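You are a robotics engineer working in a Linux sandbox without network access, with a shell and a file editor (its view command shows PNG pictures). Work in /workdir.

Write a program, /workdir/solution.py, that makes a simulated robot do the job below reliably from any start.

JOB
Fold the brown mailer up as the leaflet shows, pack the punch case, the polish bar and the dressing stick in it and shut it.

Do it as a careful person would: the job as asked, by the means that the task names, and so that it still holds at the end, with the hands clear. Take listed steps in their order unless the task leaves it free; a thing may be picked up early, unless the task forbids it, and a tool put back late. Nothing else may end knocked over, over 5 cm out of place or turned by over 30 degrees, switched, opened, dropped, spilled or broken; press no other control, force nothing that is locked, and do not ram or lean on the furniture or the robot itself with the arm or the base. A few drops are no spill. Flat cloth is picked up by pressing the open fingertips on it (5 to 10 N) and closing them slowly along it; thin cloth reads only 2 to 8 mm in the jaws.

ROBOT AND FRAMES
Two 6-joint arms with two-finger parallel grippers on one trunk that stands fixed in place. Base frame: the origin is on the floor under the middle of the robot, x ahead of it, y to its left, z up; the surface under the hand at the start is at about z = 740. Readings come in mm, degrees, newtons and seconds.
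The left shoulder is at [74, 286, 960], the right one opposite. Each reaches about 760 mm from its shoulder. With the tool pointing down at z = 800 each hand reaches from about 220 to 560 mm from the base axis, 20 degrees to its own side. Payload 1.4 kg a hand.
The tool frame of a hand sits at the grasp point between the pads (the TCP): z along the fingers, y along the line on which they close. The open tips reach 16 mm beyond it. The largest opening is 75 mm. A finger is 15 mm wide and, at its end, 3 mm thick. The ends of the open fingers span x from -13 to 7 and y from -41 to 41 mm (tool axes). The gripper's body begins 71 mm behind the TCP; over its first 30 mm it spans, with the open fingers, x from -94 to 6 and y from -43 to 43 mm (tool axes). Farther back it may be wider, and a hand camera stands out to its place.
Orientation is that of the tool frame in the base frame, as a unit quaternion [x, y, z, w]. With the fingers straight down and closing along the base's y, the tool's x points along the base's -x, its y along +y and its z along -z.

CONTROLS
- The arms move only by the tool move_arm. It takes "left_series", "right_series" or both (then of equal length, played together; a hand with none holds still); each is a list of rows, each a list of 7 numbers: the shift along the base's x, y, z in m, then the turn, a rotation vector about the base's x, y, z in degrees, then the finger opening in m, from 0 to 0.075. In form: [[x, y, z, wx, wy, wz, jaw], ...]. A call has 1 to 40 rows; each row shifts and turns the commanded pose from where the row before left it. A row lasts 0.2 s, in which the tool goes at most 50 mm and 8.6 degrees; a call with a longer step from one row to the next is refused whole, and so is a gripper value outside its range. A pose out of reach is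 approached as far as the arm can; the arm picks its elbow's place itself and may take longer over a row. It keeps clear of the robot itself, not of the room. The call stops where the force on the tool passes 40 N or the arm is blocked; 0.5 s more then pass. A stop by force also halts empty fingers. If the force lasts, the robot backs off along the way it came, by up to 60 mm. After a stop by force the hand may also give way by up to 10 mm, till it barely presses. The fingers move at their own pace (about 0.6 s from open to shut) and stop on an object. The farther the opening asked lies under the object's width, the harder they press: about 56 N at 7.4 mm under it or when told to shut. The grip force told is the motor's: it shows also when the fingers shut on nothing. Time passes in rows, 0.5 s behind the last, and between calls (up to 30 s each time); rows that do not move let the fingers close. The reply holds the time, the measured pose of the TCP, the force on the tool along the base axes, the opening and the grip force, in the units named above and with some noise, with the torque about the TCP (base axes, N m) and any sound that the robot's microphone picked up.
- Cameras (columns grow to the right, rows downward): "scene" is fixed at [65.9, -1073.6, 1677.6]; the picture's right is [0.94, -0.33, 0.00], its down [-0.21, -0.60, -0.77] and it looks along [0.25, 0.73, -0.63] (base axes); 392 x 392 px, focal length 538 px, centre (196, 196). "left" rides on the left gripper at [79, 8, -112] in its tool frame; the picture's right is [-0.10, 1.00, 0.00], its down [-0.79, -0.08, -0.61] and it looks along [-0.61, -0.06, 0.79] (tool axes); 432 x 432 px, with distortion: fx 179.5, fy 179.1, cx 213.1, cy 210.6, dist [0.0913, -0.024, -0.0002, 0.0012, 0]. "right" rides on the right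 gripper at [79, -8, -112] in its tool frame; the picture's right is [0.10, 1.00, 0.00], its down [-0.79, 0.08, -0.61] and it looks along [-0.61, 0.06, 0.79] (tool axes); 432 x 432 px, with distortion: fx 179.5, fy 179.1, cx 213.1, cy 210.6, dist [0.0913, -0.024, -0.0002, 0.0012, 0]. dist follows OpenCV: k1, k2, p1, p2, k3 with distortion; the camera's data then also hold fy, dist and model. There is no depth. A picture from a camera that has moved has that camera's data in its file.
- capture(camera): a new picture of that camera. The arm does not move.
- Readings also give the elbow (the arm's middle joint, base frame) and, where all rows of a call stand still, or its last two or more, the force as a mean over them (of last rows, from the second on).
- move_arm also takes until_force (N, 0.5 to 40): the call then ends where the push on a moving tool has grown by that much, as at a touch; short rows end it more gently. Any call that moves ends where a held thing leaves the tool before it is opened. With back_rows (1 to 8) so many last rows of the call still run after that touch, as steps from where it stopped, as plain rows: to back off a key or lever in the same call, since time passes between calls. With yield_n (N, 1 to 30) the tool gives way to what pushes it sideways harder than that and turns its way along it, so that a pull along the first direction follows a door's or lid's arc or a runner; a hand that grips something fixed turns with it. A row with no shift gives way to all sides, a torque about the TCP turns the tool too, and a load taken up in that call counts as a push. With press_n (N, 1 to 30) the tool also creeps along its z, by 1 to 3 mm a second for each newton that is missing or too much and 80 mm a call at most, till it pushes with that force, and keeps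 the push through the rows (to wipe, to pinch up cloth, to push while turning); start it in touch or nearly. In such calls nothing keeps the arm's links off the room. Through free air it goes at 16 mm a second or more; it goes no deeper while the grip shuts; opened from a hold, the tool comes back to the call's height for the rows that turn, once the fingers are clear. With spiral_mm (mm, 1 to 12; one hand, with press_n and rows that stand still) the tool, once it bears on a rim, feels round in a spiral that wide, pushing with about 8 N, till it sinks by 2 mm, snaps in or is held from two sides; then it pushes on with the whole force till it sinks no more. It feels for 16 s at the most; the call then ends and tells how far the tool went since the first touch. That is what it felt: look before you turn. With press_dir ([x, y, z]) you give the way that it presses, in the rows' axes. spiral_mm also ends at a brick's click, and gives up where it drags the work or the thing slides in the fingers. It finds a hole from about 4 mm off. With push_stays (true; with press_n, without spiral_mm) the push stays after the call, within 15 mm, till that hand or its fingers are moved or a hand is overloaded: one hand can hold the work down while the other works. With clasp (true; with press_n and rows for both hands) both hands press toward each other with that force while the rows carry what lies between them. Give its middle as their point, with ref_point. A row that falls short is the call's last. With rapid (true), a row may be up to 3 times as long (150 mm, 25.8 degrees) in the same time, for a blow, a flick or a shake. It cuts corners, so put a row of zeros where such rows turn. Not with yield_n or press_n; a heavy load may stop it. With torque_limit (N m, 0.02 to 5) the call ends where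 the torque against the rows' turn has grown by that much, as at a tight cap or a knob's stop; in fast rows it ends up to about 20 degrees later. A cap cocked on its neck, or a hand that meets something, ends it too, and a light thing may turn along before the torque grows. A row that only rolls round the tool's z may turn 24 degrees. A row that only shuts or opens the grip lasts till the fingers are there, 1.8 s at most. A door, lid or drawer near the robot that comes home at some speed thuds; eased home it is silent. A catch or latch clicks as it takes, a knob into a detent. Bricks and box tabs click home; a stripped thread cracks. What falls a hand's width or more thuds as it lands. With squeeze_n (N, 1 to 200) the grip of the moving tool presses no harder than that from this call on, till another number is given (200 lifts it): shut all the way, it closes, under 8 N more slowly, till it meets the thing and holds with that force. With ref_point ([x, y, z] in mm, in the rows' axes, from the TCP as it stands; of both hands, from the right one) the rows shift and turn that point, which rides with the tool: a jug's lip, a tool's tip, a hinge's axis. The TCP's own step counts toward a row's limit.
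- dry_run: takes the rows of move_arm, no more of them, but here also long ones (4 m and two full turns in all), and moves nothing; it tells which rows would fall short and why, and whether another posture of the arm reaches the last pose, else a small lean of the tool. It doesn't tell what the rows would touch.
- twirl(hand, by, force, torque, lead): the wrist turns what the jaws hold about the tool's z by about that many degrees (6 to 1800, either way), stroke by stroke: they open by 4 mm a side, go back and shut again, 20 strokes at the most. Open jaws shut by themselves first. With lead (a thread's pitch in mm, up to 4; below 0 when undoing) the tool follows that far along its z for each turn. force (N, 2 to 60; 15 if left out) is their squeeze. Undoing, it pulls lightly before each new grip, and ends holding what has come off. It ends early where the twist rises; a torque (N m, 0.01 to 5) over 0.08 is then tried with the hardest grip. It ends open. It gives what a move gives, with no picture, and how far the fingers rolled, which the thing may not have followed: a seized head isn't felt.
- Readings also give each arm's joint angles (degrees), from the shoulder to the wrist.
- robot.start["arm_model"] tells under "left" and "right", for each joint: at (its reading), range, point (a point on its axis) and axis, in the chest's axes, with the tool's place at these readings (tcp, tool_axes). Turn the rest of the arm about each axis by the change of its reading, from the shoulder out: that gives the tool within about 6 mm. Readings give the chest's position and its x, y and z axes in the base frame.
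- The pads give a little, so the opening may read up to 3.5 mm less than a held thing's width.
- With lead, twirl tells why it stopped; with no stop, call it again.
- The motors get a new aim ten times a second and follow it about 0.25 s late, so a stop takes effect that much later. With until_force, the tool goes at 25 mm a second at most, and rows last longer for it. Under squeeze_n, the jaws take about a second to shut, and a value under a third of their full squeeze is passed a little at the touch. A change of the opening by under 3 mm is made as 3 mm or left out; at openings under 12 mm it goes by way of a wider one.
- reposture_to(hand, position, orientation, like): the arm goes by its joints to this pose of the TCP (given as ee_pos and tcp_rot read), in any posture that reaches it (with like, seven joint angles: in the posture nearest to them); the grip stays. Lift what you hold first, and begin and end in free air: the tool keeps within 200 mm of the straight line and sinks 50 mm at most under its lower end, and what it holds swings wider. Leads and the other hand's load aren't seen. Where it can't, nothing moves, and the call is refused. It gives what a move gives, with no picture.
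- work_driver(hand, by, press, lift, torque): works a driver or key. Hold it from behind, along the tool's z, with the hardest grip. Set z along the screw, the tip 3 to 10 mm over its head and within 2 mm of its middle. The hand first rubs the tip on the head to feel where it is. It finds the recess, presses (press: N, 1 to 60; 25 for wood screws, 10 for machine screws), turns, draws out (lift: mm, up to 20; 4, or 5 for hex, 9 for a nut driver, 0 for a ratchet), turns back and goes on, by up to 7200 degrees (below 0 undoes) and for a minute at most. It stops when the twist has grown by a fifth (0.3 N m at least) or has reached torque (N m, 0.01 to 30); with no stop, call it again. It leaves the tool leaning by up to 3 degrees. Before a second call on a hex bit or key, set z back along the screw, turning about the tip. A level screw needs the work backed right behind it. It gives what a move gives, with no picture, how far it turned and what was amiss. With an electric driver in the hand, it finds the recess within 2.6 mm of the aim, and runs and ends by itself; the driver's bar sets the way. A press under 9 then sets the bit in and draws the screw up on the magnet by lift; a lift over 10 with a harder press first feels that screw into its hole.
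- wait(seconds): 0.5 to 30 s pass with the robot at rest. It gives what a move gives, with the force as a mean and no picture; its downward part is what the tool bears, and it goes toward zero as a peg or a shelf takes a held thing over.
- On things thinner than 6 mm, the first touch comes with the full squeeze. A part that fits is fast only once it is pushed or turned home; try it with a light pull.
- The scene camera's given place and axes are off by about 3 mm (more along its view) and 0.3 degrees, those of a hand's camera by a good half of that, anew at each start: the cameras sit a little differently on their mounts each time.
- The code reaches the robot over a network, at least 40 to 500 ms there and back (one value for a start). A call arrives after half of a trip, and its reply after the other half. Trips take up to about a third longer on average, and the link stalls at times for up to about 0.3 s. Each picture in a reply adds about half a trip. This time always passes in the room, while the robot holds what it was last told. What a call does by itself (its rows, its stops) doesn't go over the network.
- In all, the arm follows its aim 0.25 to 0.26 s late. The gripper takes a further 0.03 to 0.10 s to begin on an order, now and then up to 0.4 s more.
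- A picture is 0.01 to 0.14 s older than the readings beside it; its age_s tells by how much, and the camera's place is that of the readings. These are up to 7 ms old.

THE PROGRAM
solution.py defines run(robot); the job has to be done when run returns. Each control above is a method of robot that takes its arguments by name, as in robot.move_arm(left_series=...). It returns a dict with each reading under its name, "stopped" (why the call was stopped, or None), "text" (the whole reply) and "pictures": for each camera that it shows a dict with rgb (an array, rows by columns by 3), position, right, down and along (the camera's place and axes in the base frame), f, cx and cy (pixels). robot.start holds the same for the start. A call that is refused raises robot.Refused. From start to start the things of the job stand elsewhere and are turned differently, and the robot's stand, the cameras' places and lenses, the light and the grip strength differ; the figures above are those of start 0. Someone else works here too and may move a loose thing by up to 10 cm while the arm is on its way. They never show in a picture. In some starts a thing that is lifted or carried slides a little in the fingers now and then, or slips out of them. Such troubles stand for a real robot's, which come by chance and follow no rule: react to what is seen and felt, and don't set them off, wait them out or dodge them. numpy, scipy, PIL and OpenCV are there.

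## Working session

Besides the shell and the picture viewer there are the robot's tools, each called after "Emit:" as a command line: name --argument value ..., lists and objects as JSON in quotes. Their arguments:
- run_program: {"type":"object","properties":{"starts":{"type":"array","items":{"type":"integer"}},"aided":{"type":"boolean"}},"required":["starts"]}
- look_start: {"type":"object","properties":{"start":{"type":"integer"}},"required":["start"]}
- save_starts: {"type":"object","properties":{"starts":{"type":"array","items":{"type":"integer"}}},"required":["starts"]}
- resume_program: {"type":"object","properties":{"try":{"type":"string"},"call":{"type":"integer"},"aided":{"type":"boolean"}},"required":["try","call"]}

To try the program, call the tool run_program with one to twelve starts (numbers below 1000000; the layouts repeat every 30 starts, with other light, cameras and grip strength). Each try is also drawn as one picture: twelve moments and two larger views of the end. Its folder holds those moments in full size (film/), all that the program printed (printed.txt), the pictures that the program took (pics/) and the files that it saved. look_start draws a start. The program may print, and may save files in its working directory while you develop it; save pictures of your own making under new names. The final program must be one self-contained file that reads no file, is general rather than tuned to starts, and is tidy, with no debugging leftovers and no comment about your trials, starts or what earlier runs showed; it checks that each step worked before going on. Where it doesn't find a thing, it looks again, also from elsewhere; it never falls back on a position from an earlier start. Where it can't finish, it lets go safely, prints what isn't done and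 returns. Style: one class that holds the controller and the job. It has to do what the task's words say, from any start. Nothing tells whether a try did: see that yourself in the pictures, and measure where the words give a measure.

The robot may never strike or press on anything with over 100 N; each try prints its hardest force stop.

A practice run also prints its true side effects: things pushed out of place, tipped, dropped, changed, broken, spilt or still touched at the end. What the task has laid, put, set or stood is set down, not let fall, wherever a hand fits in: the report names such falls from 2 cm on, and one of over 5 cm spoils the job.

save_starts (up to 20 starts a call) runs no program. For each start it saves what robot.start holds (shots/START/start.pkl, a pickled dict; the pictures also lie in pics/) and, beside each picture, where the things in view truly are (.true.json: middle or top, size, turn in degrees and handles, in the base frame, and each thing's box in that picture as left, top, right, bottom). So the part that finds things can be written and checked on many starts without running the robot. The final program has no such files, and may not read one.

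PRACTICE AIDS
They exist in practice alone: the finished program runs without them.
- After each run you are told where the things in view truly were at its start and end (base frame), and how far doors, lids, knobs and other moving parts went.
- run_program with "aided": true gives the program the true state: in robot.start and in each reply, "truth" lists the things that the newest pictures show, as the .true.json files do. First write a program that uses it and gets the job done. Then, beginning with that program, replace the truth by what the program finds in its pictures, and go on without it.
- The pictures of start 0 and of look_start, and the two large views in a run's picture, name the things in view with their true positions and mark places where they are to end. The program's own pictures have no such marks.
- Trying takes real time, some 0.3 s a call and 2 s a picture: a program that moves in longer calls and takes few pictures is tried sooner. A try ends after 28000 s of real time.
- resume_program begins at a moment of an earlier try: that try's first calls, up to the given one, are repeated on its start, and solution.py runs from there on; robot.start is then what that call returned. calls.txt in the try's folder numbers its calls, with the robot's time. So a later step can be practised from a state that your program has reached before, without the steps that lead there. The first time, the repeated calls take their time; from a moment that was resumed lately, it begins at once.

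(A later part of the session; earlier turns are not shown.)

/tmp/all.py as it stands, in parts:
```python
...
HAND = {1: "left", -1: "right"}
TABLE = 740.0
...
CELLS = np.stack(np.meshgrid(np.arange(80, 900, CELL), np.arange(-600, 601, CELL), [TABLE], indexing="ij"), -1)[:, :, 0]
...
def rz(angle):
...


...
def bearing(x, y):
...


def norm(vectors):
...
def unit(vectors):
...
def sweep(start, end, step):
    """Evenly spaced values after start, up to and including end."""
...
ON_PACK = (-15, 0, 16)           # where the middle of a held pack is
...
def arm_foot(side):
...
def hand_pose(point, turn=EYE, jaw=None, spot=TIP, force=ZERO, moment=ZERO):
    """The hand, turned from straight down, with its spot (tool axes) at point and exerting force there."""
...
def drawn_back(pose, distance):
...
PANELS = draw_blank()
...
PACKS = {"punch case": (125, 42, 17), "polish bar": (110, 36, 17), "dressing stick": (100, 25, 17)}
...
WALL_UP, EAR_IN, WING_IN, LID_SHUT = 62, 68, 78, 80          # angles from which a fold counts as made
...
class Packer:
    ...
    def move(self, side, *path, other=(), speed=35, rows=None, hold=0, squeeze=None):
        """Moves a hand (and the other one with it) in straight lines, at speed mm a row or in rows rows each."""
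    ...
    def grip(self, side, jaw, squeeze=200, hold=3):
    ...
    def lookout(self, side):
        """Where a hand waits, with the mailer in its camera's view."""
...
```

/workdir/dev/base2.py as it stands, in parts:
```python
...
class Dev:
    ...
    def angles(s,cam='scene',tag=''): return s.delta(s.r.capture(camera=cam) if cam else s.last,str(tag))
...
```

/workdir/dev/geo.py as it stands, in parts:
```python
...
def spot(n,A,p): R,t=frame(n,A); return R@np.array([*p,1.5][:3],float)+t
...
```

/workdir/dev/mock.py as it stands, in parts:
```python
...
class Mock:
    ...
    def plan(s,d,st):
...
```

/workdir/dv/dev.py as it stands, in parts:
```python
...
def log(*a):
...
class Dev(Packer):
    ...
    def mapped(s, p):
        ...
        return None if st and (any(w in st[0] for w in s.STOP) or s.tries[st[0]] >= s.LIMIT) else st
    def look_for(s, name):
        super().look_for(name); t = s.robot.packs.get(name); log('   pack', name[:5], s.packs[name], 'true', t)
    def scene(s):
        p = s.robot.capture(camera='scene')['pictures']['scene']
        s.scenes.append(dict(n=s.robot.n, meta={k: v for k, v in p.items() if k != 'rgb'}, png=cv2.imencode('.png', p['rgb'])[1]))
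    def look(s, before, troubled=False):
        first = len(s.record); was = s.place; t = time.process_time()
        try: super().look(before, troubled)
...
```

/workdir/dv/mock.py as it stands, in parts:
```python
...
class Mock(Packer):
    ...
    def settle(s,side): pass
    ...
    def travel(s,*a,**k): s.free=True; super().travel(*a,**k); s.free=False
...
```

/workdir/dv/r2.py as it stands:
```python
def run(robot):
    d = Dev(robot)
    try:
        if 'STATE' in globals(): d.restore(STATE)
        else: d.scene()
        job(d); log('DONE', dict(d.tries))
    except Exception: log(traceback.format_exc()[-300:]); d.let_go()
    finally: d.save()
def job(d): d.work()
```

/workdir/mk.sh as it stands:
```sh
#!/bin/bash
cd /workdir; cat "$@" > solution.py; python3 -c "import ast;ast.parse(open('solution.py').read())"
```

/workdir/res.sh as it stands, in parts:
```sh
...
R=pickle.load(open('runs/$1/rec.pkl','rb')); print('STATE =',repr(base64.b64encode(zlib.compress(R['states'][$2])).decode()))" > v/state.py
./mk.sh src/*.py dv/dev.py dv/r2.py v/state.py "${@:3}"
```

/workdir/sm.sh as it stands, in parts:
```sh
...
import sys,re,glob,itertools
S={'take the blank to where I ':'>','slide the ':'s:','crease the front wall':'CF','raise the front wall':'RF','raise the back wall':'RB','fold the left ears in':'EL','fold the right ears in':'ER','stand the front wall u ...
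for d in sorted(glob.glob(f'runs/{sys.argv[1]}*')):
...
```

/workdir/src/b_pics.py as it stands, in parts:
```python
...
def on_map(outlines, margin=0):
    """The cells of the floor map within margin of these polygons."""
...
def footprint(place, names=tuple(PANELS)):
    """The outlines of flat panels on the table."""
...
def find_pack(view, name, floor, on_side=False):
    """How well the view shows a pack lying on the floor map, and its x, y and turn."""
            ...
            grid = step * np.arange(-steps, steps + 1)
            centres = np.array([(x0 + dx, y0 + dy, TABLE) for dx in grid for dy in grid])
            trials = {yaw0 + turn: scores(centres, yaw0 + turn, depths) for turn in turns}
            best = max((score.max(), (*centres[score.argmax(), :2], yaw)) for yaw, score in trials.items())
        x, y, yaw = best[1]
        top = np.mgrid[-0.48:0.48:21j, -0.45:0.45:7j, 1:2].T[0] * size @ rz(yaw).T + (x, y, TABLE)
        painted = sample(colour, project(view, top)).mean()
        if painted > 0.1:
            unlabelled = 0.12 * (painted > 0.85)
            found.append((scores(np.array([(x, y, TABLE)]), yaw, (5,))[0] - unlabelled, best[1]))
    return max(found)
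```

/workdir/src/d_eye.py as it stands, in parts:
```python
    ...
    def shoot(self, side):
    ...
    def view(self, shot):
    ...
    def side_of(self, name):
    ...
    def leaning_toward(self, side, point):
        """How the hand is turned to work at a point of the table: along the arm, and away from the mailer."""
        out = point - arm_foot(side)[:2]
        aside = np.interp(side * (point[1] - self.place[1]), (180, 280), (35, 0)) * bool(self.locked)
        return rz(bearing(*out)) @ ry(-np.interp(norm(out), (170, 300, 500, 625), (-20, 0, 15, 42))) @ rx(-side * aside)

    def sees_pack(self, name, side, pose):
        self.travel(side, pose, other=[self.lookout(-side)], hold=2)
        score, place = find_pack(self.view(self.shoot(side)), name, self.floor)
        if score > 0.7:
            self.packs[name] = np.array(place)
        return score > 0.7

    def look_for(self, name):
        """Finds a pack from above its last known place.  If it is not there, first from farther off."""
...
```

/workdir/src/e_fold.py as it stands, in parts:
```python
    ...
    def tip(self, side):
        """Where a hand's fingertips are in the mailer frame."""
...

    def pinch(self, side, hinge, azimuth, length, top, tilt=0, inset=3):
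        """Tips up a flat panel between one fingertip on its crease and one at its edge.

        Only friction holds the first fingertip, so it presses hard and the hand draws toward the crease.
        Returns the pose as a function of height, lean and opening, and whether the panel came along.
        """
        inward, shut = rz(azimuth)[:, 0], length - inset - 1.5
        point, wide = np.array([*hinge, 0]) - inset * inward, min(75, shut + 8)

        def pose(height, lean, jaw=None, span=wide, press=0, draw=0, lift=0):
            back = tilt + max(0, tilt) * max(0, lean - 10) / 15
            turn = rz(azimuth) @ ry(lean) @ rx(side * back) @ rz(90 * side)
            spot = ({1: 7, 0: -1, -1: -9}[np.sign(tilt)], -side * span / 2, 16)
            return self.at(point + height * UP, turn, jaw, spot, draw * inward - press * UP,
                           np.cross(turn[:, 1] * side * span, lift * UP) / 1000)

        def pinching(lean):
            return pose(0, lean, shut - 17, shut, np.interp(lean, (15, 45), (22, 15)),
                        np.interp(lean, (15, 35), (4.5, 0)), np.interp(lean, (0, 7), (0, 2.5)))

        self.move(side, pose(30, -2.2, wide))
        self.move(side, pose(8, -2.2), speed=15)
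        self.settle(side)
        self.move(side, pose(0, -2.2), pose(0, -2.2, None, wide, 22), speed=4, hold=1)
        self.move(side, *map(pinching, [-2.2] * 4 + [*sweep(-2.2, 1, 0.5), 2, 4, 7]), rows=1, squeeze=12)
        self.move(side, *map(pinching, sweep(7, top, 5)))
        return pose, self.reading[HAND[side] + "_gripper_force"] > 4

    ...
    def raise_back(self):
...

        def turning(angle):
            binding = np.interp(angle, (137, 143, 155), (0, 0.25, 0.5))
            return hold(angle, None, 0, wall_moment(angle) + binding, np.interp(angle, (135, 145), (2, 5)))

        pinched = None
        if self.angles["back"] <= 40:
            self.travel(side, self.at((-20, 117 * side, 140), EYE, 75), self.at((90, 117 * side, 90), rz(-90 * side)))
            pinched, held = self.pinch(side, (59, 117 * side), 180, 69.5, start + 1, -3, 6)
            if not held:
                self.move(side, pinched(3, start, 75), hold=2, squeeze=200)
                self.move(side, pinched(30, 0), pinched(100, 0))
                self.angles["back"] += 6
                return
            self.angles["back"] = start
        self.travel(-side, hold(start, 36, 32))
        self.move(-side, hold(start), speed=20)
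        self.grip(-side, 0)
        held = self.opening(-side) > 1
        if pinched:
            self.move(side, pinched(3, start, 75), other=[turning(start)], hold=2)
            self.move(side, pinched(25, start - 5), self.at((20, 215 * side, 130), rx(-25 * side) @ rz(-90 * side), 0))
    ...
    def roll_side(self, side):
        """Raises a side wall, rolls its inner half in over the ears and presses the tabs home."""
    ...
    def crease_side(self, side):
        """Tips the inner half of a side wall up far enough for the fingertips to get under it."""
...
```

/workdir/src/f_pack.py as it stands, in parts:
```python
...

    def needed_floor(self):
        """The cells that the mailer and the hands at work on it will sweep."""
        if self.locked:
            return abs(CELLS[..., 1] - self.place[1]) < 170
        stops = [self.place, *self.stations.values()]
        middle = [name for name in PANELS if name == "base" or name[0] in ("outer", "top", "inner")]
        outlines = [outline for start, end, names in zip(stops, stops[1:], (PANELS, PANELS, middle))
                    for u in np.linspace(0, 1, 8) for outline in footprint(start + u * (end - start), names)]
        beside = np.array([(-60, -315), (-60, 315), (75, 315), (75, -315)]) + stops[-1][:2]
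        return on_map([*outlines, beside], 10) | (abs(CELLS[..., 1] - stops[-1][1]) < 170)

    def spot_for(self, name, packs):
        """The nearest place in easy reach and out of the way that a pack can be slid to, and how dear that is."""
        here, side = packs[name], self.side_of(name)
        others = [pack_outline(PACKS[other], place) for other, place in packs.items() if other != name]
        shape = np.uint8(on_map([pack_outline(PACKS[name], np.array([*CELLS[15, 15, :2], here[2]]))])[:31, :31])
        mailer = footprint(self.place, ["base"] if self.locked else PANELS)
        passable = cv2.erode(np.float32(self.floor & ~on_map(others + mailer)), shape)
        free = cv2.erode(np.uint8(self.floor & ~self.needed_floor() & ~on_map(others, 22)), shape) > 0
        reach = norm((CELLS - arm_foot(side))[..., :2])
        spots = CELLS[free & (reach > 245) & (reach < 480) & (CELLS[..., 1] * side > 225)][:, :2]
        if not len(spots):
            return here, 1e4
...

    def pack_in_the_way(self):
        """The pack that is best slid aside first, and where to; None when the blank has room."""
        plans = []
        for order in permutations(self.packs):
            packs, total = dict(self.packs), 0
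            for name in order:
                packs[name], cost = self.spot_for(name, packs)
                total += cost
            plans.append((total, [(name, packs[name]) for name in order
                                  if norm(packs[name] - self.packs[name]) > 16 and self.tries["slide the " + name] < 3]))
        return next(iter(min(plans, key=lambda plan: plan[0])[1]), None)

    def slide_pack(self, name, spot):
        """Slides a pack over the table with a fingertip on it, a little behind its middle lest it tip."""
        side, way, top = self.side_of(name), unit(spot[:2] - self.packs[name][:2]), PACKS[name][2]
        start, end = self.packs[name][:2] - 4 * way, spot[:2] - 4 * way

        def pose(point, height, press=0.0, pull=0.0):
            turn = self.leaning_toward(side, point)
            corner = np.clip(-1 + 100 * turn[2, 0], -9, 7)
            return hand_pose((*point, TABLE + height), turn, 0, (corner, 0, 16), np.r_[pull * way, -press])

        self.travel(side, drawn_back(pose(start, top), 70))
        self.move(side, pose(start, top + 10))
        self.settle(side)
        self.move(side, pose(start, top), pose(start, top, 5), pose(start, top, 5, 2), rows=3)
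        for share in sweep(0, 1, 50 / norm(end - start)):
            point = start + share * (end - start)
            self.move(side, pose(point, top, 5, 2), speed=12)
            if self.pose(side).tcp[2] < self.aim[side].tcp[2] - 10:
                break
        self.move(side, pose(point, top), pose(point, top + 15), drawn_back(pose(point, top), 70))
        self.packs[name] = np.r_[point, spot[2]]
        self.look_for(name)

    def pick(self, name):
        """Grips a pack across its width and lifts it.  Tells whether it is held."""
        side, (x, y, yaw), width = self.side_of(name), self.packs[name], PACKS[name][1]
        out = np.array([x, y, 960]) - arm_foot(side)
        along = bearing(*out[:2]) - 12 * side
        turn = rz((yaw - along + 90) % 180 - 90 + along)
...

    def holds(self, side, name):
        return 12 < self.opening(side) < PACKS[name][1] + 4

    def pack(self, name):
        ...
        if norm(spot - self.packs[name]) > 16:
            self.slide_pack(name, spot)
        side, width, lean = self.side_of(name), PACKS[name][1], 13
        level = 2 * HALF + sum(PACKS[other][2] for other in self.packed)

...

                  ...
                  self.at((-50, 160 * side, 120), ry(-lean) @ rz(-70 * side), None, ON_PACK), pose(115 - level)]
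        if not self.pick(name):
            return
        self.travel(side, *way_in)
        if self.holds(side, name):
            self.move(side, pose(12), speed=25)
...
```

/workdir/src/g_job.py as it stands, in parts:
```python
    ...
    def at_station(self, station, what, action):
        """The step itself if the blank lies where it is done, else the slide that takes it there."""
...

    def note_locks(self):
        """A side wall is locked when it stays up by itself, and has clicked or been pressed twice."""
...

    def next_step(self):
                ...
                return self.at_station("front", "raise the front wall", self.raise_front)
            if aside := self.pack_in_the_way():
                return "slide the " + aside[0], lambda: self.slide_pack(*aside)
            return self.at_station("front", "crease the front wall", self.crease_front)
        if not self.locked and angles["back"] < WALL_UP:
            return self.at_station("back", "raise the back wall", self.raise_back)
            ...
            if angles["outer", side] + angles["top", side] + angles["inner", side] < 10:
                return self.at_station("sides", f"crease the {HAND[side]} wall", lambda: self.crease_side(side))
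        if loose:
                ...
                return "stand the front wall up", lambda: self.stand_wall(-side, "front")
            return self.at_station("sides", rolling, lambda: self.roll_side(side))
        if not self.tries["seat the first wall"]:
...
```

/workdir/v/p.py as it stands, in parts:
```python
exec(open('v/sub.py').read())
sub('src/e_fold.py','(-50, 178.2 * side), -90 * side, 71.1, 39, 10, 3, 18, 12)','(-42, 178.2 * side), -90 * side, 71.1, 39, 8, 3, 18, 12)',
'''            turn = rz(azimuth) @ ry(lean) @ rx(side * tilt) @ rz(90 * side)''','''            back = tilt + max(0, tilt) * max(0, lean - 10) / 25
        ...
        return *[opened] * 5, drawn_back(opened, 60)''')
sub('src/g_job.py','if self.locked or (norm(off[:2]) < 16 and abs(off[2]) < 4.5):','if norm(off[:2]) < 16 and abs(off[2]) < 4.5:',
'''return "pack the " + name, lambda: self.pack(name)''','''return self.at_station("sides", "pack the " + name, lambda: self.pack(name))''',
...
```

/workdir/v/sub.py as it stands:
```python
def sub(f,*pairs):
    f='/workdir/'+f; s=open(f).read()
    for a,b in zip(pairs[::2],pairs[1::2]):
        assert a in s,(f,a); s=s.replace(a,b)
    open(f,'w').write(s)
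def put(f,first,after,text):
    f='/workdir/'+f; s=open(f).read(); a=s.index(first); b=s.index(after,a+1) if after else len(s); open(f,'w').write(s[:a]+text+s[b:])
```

```bash
cd /workdir && cat > /tmp/e2.py <<'EOF'
exec(open('/workdir/v/sub.py').read())
sub('src/b_pics.py','unlabelled = 0.12 *','unlabelled = 0.15 *')
sub('src/d_eye.py',
'''        score, place = find_pack(self.view(self.shoot(side)), name, self.floor)
        if score > 0.7:
            self.packs[name] = np.array(place)
        return score > 0.7
''',
'''        view, (_, width, height) = self.view(self.shoot(side)), PACKS[name]
        for on_side in (False, True)[:1 + (width < 2 * height)]:
            score, place = find_pack(view, name, self.floor, on_side)
            if score > 0.7:
                self.packs[name] = np.array(place)
                return True
        return False
''',
'(35, 0)) * bool(self.locked)','(35, 0)) * (self.angles["back"] > 30)')
put('src/f_pack.py','    def needed_floor','    def spot_for','''    def needed_floor(self):
        """The cells that the mailer and the hands at work on it will sweep."""
        stops, outlines = [self.place, *self.stations.values()], []
        if len(self.locked) < 2:
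            outlines.append(np.array([(-60, -315), (-60, 315), (75, 315), (75, -315)]) + stops[-1][:2])
        if self.angles["back"] < WALL_UP:
            middle = [name for name in PANELS if name == "base" or name[0] in ("outer", "top", "inner")]
            for start, end, names in zip(stops, stops[1:], (PANELS, PANELS, middle)):
                for share in np.linspace(0, 1, 8):
                    outlines += footprint(start + share * (end - start), names)
        return on_map(outlines, 10) | (abs(CELLS[..., 1] - stops[-1][1]) < 170)

''')
put('src/f_pack.py','    def pack_in_the_way','    def holds','''    def pack_in_the_way(self):
        """The step that moves the first of the packs aside; None when the mailer has room."""
        plans = []
        for order in permutations(self.packs):
            packs, total = dict(self.packs), 0
            for name in order:
                packs[name], cost = self.spot_for(name, packs)
                total += cost
            plans.append((total, packs, order))
        _, spots, order = min(plans, key=lambda plan: plan[0])
        for name in order:
            if norm(spots[name] - self.packs[name]) > 16 and self.tries[f"move the {name} aside"] < 5:
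                return f"move the {name} aside", lambda: self.shift_pack(name, spots[name])
        return None

    def shift_pack(self, name, spot):
        """Moves a pack in the jaws if the hand can stand upright over it, else under a fingertip."""
        reach = norm(self.packs[name][:2] - arm_foot(self.side_of(name))[:2])
        (self.carry_pack if 235 < reach < 490 else self.drag_pack)(name, spot)
        self.look_for(name)

    def drag_pack(self, name, spot):
        """Slides a pack over the table with a fingertip on it, a little behind its middle lest it tip."""
        side, way, top = self.side_of(name), unit(spot[:2] - self.packs[name][:2]), PACKS[name][2]
        start, end = self.packs[name][:2] - 4 * way, spot[:2] - 4 * way

        def pose(point, height, press=0.0, pull=0.0):
            turn = self.leaning_toward(side, point)
            corner = np.clip(-1 + 100 * turn[2, 0], -9, 7)
            return hand_pose((*point, TABLE + height), turn, 0, (corner, 0, 16), np.r_[pull * way, -press])

        self.travel(side, drawn_back(pose(start, top), 70))
        self.move(side, pose(start, top + 10))
        self.settle(side)
        self.move(side, pose(start, top), pose(start, top - 3, 5), pose(start, top - 3, 5, 2), rows=3)
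        for share in sweep(0, 1, 50 / norm(end - start)):
            point = start + share * (end - start)
            self.move(side, pose(point, top - 3, 5, 2), speed=12)
            if self.pose(side).tcp[2] < self.aim[side].tcp[2] - 7:
                break
        self.move(side, pose(point, top), pose(point, top + 15), drawn_back(pose(point, top), 70))
        self.packs[name] = np.r_[point, spot[2]]

    def carry_pack(self, name, spot):
        """Lifts a pack just clear of the others and sets it down at a spot."""
        side, here = self.side_of(name), self.packs[name]
        pose = self.grip_pack(name, bearing(*((here + spot)[:2] / 2 - arm_foot(side)[:2])), 6)
        if pose:
            self.move(side, pose(self.packs[name], 30), pose(spot, 30), speed=20, hold=1)
            if self.holds(side, name):
                self.settle(side)
                self.move(side, pose(spot, 5), speed=8, hold=2)
                self.grip(side, PACKS[name][1] + 16)
                self.packs[name] = spot
            self.move(side, pose(spot, 25), pose(spot, 80), speed=25)

    def grip_pack(self, name, along, low):
        """Grips a pack across its width, the hand turned least from along and its tips low over the table.

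        Returns the pose as a function of place and height; None if the pack has gone or is not held.
        """
        side, seen, wide = self.side_of(name), self.packs[name], PACKS[name][1] + 26
        turn = rz((seen[2] - along + 90) % 180 - 90 + along)

        def pose(place, height, jaw=None):
            out = np.r_[place[:2] - arm_foot(side)[:2], 0]
            nearer = unit(out) * np.interp(norm(out), (400, 495), (0, 0.8)) * max(0, height - 25)
            return hand_pose(np.r_[place[:2], TABLE + height] - nearer, turn, jaw, ON_PACK)

        if not self.sees_pack(name, side, pose(seen, 80, wide)) or norm((self.packs[name] - seen)[:2]) > 10:
            return None
        here = self.packs[name]
        self.move(side, pose(here, 25))
        self.settle(side)
        self.move(side, pose(here, low), speed=12, hold=1)
        self.grip(side, 0, 20, 5)
        if self.holds(side, name):
            return pose
        self.grip(side, wide)
        self.move(side, pose(here, 25), pose(here, 80), speed=25)
        return None

''')
sub('src/f_pack.py',
'''            self.slide_pack(name, spot)
''','''            self.shift_pack(name, spot)
''',
'''        if not self.pick(name):
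            return
        self.travel(side, *way_in)
''','''        here = self.packs[name]
        over = self.grip_pack(name, bearing(*(here[:2] - arm_foot(side)[:2])) - 12 * side, 3)
        if not over:
            return
        self.move(side, over(self.packs[name], 18), over(here, 110), speed=25, hold=1)
        if not self.holds(side, name):
            return
        self.travel(side, *way_in)
''',
'can be slid to','can be moved to')
sub('src/g_job.py',
'''            if aside := self.pack_in_the_way():
                return "slide the " + aside[0], lambda: self.slide_pack(*aside)
            return self.at_station("front", "crease the front wall", self.crease_front)
''','''            return self.pack_in_the_way() or self.at_station("front", "crease the front wall", self.crease_front)
''',
'''return self.at_station("sides", f"crease the {HAND[side]} wall", lambda: self.crease_side(side))''',
'''return self.with_room(f"crease the {HAND[side]} wall", lambda: self.crease_side(side))''',
'''return self.at_station("sides", rolling, lambda: self.roll_side(side))''',
'''return self.with_room(rolling, lambda: self.roll_side(side))''',
'''    def note_locks(self):''','''    def with_room(self, what, action):
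        """A step that needs the table free beside the mailer.  If it has failed, a pack may lie there."""
        check = "see whether there is room to " + what
        if self.tries[check] < self.tries[what]:
            return check, lambda: [self.look_for(name) for name in PACKS]
        return self.pack_in_the_way() or self.at_station("sides", what, action)

    def note_locks(self):''')
sub('src/e_fold.py',
'def pinch(self, side, hinge, azimuth, length, top, tilt=0, inset=3):','def pinch(self, side, hinge, azimuth, length, top, tilt=0, inset=3, landing=-2.2):',
'''        self.move(side, pose(30, -2.2, wide))
        self.move(side, pose(8, -2.2), speed=15)
        self.settle(side)
        self.move(side, pose(0, -2.2), pose(0, -2.2, None, wide, 22), speed=4, hold=1)
        self.move(side, *map(pinching, [-2.2] * 4 + [*sweep(-2.2, 1, 0.5), 2, 4, 7]), rows=1, squeeze=12)
''','''        self.move(side, pose(30, landing, wide))
        self.move(side, pose(8, landing), speed=15)
        self.settle(side)
        self.move(side, pose(0, landing), pose(0, landing, None, wide, 22), speed=4, hold=1)
        self.move(side, *map(pinching, [landing] * 4 + [*sweep(landing, 1, 0.5), 2, 4, 7]), rows=1, squeeze=12)
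''',
'180, 69.5, start + 1, -3, 6)','180, 69.5, start + 1, -3, 6, -4)',
'''                self.move(side, pinched(3, start, 75), hold=2, squeeze=200)
                self.move(side, pinched(30, 0), pinched(100, 0))
                self.angles["back"] += 6
''','''                self.move(side, pinched(25, start), pinched(50, 0), pinched(100, 0, 75), squeeze=200)
                self.angles["back"] += 6
''')
sub('sm.sh',"'slide the ':'s:'","'move the ':'s:',' aside':'','see whether there is room to ':'?'")
sub('dv/dev.py','''    def look_for(s, name):
        super().look_for(name); t = s.robot.packs.get(name); log('   pack', name[:5], s.packs[name], 'true', t)
''','''    def look_for(s, name):
        super().look_for(name); t = s.robot.packs.get(name); log('   pack', name[:5], s.packs[name], 'true', t)
    def sees_pack(s, name, side, pose):
        was = s.packs[name]; ok = super().sees_pack(name, side, pose); t = s.robot.packs.get(name)
        if traceback.extract_stack()[-2].name == 'grip_pack': log('   pack hover', name[:5], ok, s.packs[name] - was, t is not None and s.gauge and s.packs[name] - s.mapped(t[[0, 1, 3]]))
        return ok
''')
EOF
python3 /tmp/e2.py && cat dv/mock.py | head -60
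```

```text
# usage: mock.py layout [lead]  -- offline run of the job with a perfect robot: joint room and clearances
exec(open('/workdir/dv/lib.py').read())
import traceback
class Robot:
    Refused=KeyError
    def __init__(s,n): s.start=start_of(n); s.r=dict(s.start,stopped=None,text='click',left_gripper_force=10,right_gripper_force=10); s.n=0; s.rows=0
    def move_arm(s,**k):
        s.n+=1
        for side,h in HAND.items():
            p=np.array(s.r[h+'_ee_pos']); R=Rotation.from_quat(s.r[h+'_tcp_rot'])
            assert len(k.get(h+'_series',[]))<=40
            for row in k.get(h+'_series',[]):
                assert norm(row[:3])<0.05 and norm(row[3:6])<8.6
                p=p+np.array(row[:3])*1000; R=Rotation.from_rotvec(row[3:6],degrees=True)*R; s.r[h+'_gripper_width']=row[6]*1000
                note(f'{h[0]} joint',joint_room(side,Pose(p,R.as_matrix()))+1)
            s.r[h+'_ee_pos']=list(p); s.r[h+'_tcp_rot']=list(R.as_quat())
        s.rows+=max(len(k.get(h+'_series',[])) for h in HAND.values()); return dict(s.r)
NOTES={}
def note(k,v):
    if v<6:
        w=[f for f in traceback.extract_stack() if f.filename=='/tmp/all.py' and f.name not in ('work','<lambda>','play','move','travel','grip','both')]
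        key='/'.join(f'{f.name}:{f.lineno}' for f in w[-2:]); d=NOTES.setdefault(key,{}); d[k]=min(d.get(k,9),round(v))
class Mock(Packer):
    free=False
    def settle(s,side): pass
    def look(s,*a): s.shots_from(LOOKOUTS)
    def look_for(s,name):
        try: super().look_for(name)
        except StopIteration: pass
    def shoot(s,side):
        if traceback.extract_stack()[-2].name=='sees_pack': raise StopIteration
    def sees_inside(s,*a): return True
    def holds(s,*a): return True
    def opening(s,side): return 65
    def travel(s,*a,**k): s.free=True; super().travel(*a,**k); s.free=False
    def play(s,steps,squeeze=None):
        N=max(map(len,steps.values())); F=panel_frames(s.place,s.angles)
        for i in sorted({*range(0,N,2),N-1}):
            C={h:cloud(h,steps[h][min(i,len(steps[h])-1)] if h in steps else s.aim[h]) for h in SIDES}
            for h in steps:
                for k,P in C[h].items():
                    if k=='finger' and not s.free: continue
                    note(f'{HAND[h][0]} {k}/table',P[:,2].min()-TABLE); note(f'{HAND[h][0]} {k}/robot',body_gap(P)+25)
                    for n in PANELS: note(f'{HAND[h][0]} {k}/{short(n)}',pdist(P,n,F))
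                    Q=P[(abs(P[:,1])<230)&(P[:,2]<1000)]
                    if len(Q): note(f'{HAND[h][0]} {k}/leaflet',s.end-(Q[:,0]-0.4*(Q[:,2]-TABLE)).max())
            note('hands',hands_gap(C)-12)
        super().play(steps,squeeze)
    def get_ready(s):
        n=int(sys.argv[1]); s.place,T=layout(n); s.packs={k:np.array([*T[k]['centre'][:2],T[k]['yaw']]) for k in PACKS}
        edge=int(sys.argv[3]) if len(sys.argv)>3 else 180; s.end=end=edge+520; s.floor=(CELLS[...,0]>edge)&(CELLS[...,0]<end)&(abs(CELLS[...,1])<480)
        s.lead=side=int(sys.argv[2]); s.withdraw()
        for k in PACKS: s.look_for(k)
        s.stations={"front":np.array([max(min(385,end-340+np.interp(end,(640,690),(32,22))),edge+135),40*side,-np.interp(end,(640,690),(32,22))*side]),"back":np.array([max(min(355,end-322),edge+70),45*side,-4*side]),"sides":np.array([390,0,0])}
    def press_tabs(s,side,jaw):
        s.angles.update({(k,side):90 for k in ('outer','top','inner','front ear','back ear')},front=88,back=88); super().press_tabs(side,jaw)
r=Robot(int(sys.argv[1])); m=Mock(r); m.work()
for k,v in NOTES.items(): print(k,' '.join(f'{a}={b}' for a,b in v.items()))
print(dict(m.tries),r.n,r.rows)
```

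```bash
cd /workdir && cat > /tmp/e3.py <<'EOF'
exec(open('/workdir/v/sub.py').read())
put('dv/mock.py','    def look_for','    def sees_inside','''    def sees_pack(s,name,side,pose): s.travel(side,pose,other=[s.lookout(-side)],hold=2); return True
''')
EOF
python3 /tmp/e3.py; for a in "18 1" "14 -1" "12 1" "6 -1"; do echo "-- $a"; python3 dv/mock.py $a 2>&1 | grep -i "pack\|Error\|{" | cut -c1-330; done
```

```text
-- 18 1
AttributeError: 'Robot' object has no attribute 'capture'
-- 14 -1
AttributeError: 'Robot' object has no attribute 'capture'
-- 12 1
AttributeError: 'Robot' object has no attribute 'capture'
-- 6 -1
AttributeError: 'Robot' object has no attribute 'capture'
```

```bash
cd /workdir && sed -i 's/^    def sees_inside(s,\*a): return True/    def shoot(s,side): pass\n&/' dv/mock.py; for a in "18 1" "14 -1" "12 1" "6 -1"; do echo "-- $a"; python3 dv/mock.py $a 2>&1 | grep -i "pack\|Error\|{" | cut -c1-330; done
```

```text
-- 18 1
{'move the punch case aside': 1, 'move the polish bar aside': 3, 'move the dressing stick aside': 1, 'take the blank to where I crease the front wall': 1, 'crease the front wall': 1, 'raise the front wall': 1, 'take the blank to where I raise the back wall': 1, 'raise the back wall': 1, 'take the blank to where I fold the left e
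-- 14 -1
{'move the punch case aside': 1, 'move the dressing stick aside': 1, 'move the polish bar aside': 1, 'take the blank to where I crease the front wall': 1, 'crease the front wall': 1, 'raise the front wall': 1, 'take the blank to where I raise the back wall': 1, 'raise the back wall': 1, 'take the blank to where I fold the left e
-- 12 1
{'move the punch case aside': 1, 'move the polish bar aside': 2, 'move the dressing stick aside': 1, 'take the blank to where I crease the front wall': 1, 'crease the front wall': 1, 'raise the front wall': 1, 'take the blank to where I raise the back wall': 1, 'raise the back wall': 1, 'take the blank to where I fold the left e
-- 6 -1
{'move the polish bar aside': 1, 'move the punch case aside': 1, 'take the blank to where I crease the front wall': 1, 'crease the front wall': 1, 'raise the front wall': 1, 'take the blank to where I raise the back wall': 1, 'raise the back wall': 1, 'take the blank to where I fold the left ears in': 1, 'fold the left ears in':
```

```bash
cd /workdir && cat v/j.py && ./mk.sh src/*.py dv/dev.py dv/r2.py v/j.py
```

```text
def job(d): d.LIMIT=5; d.work()
```

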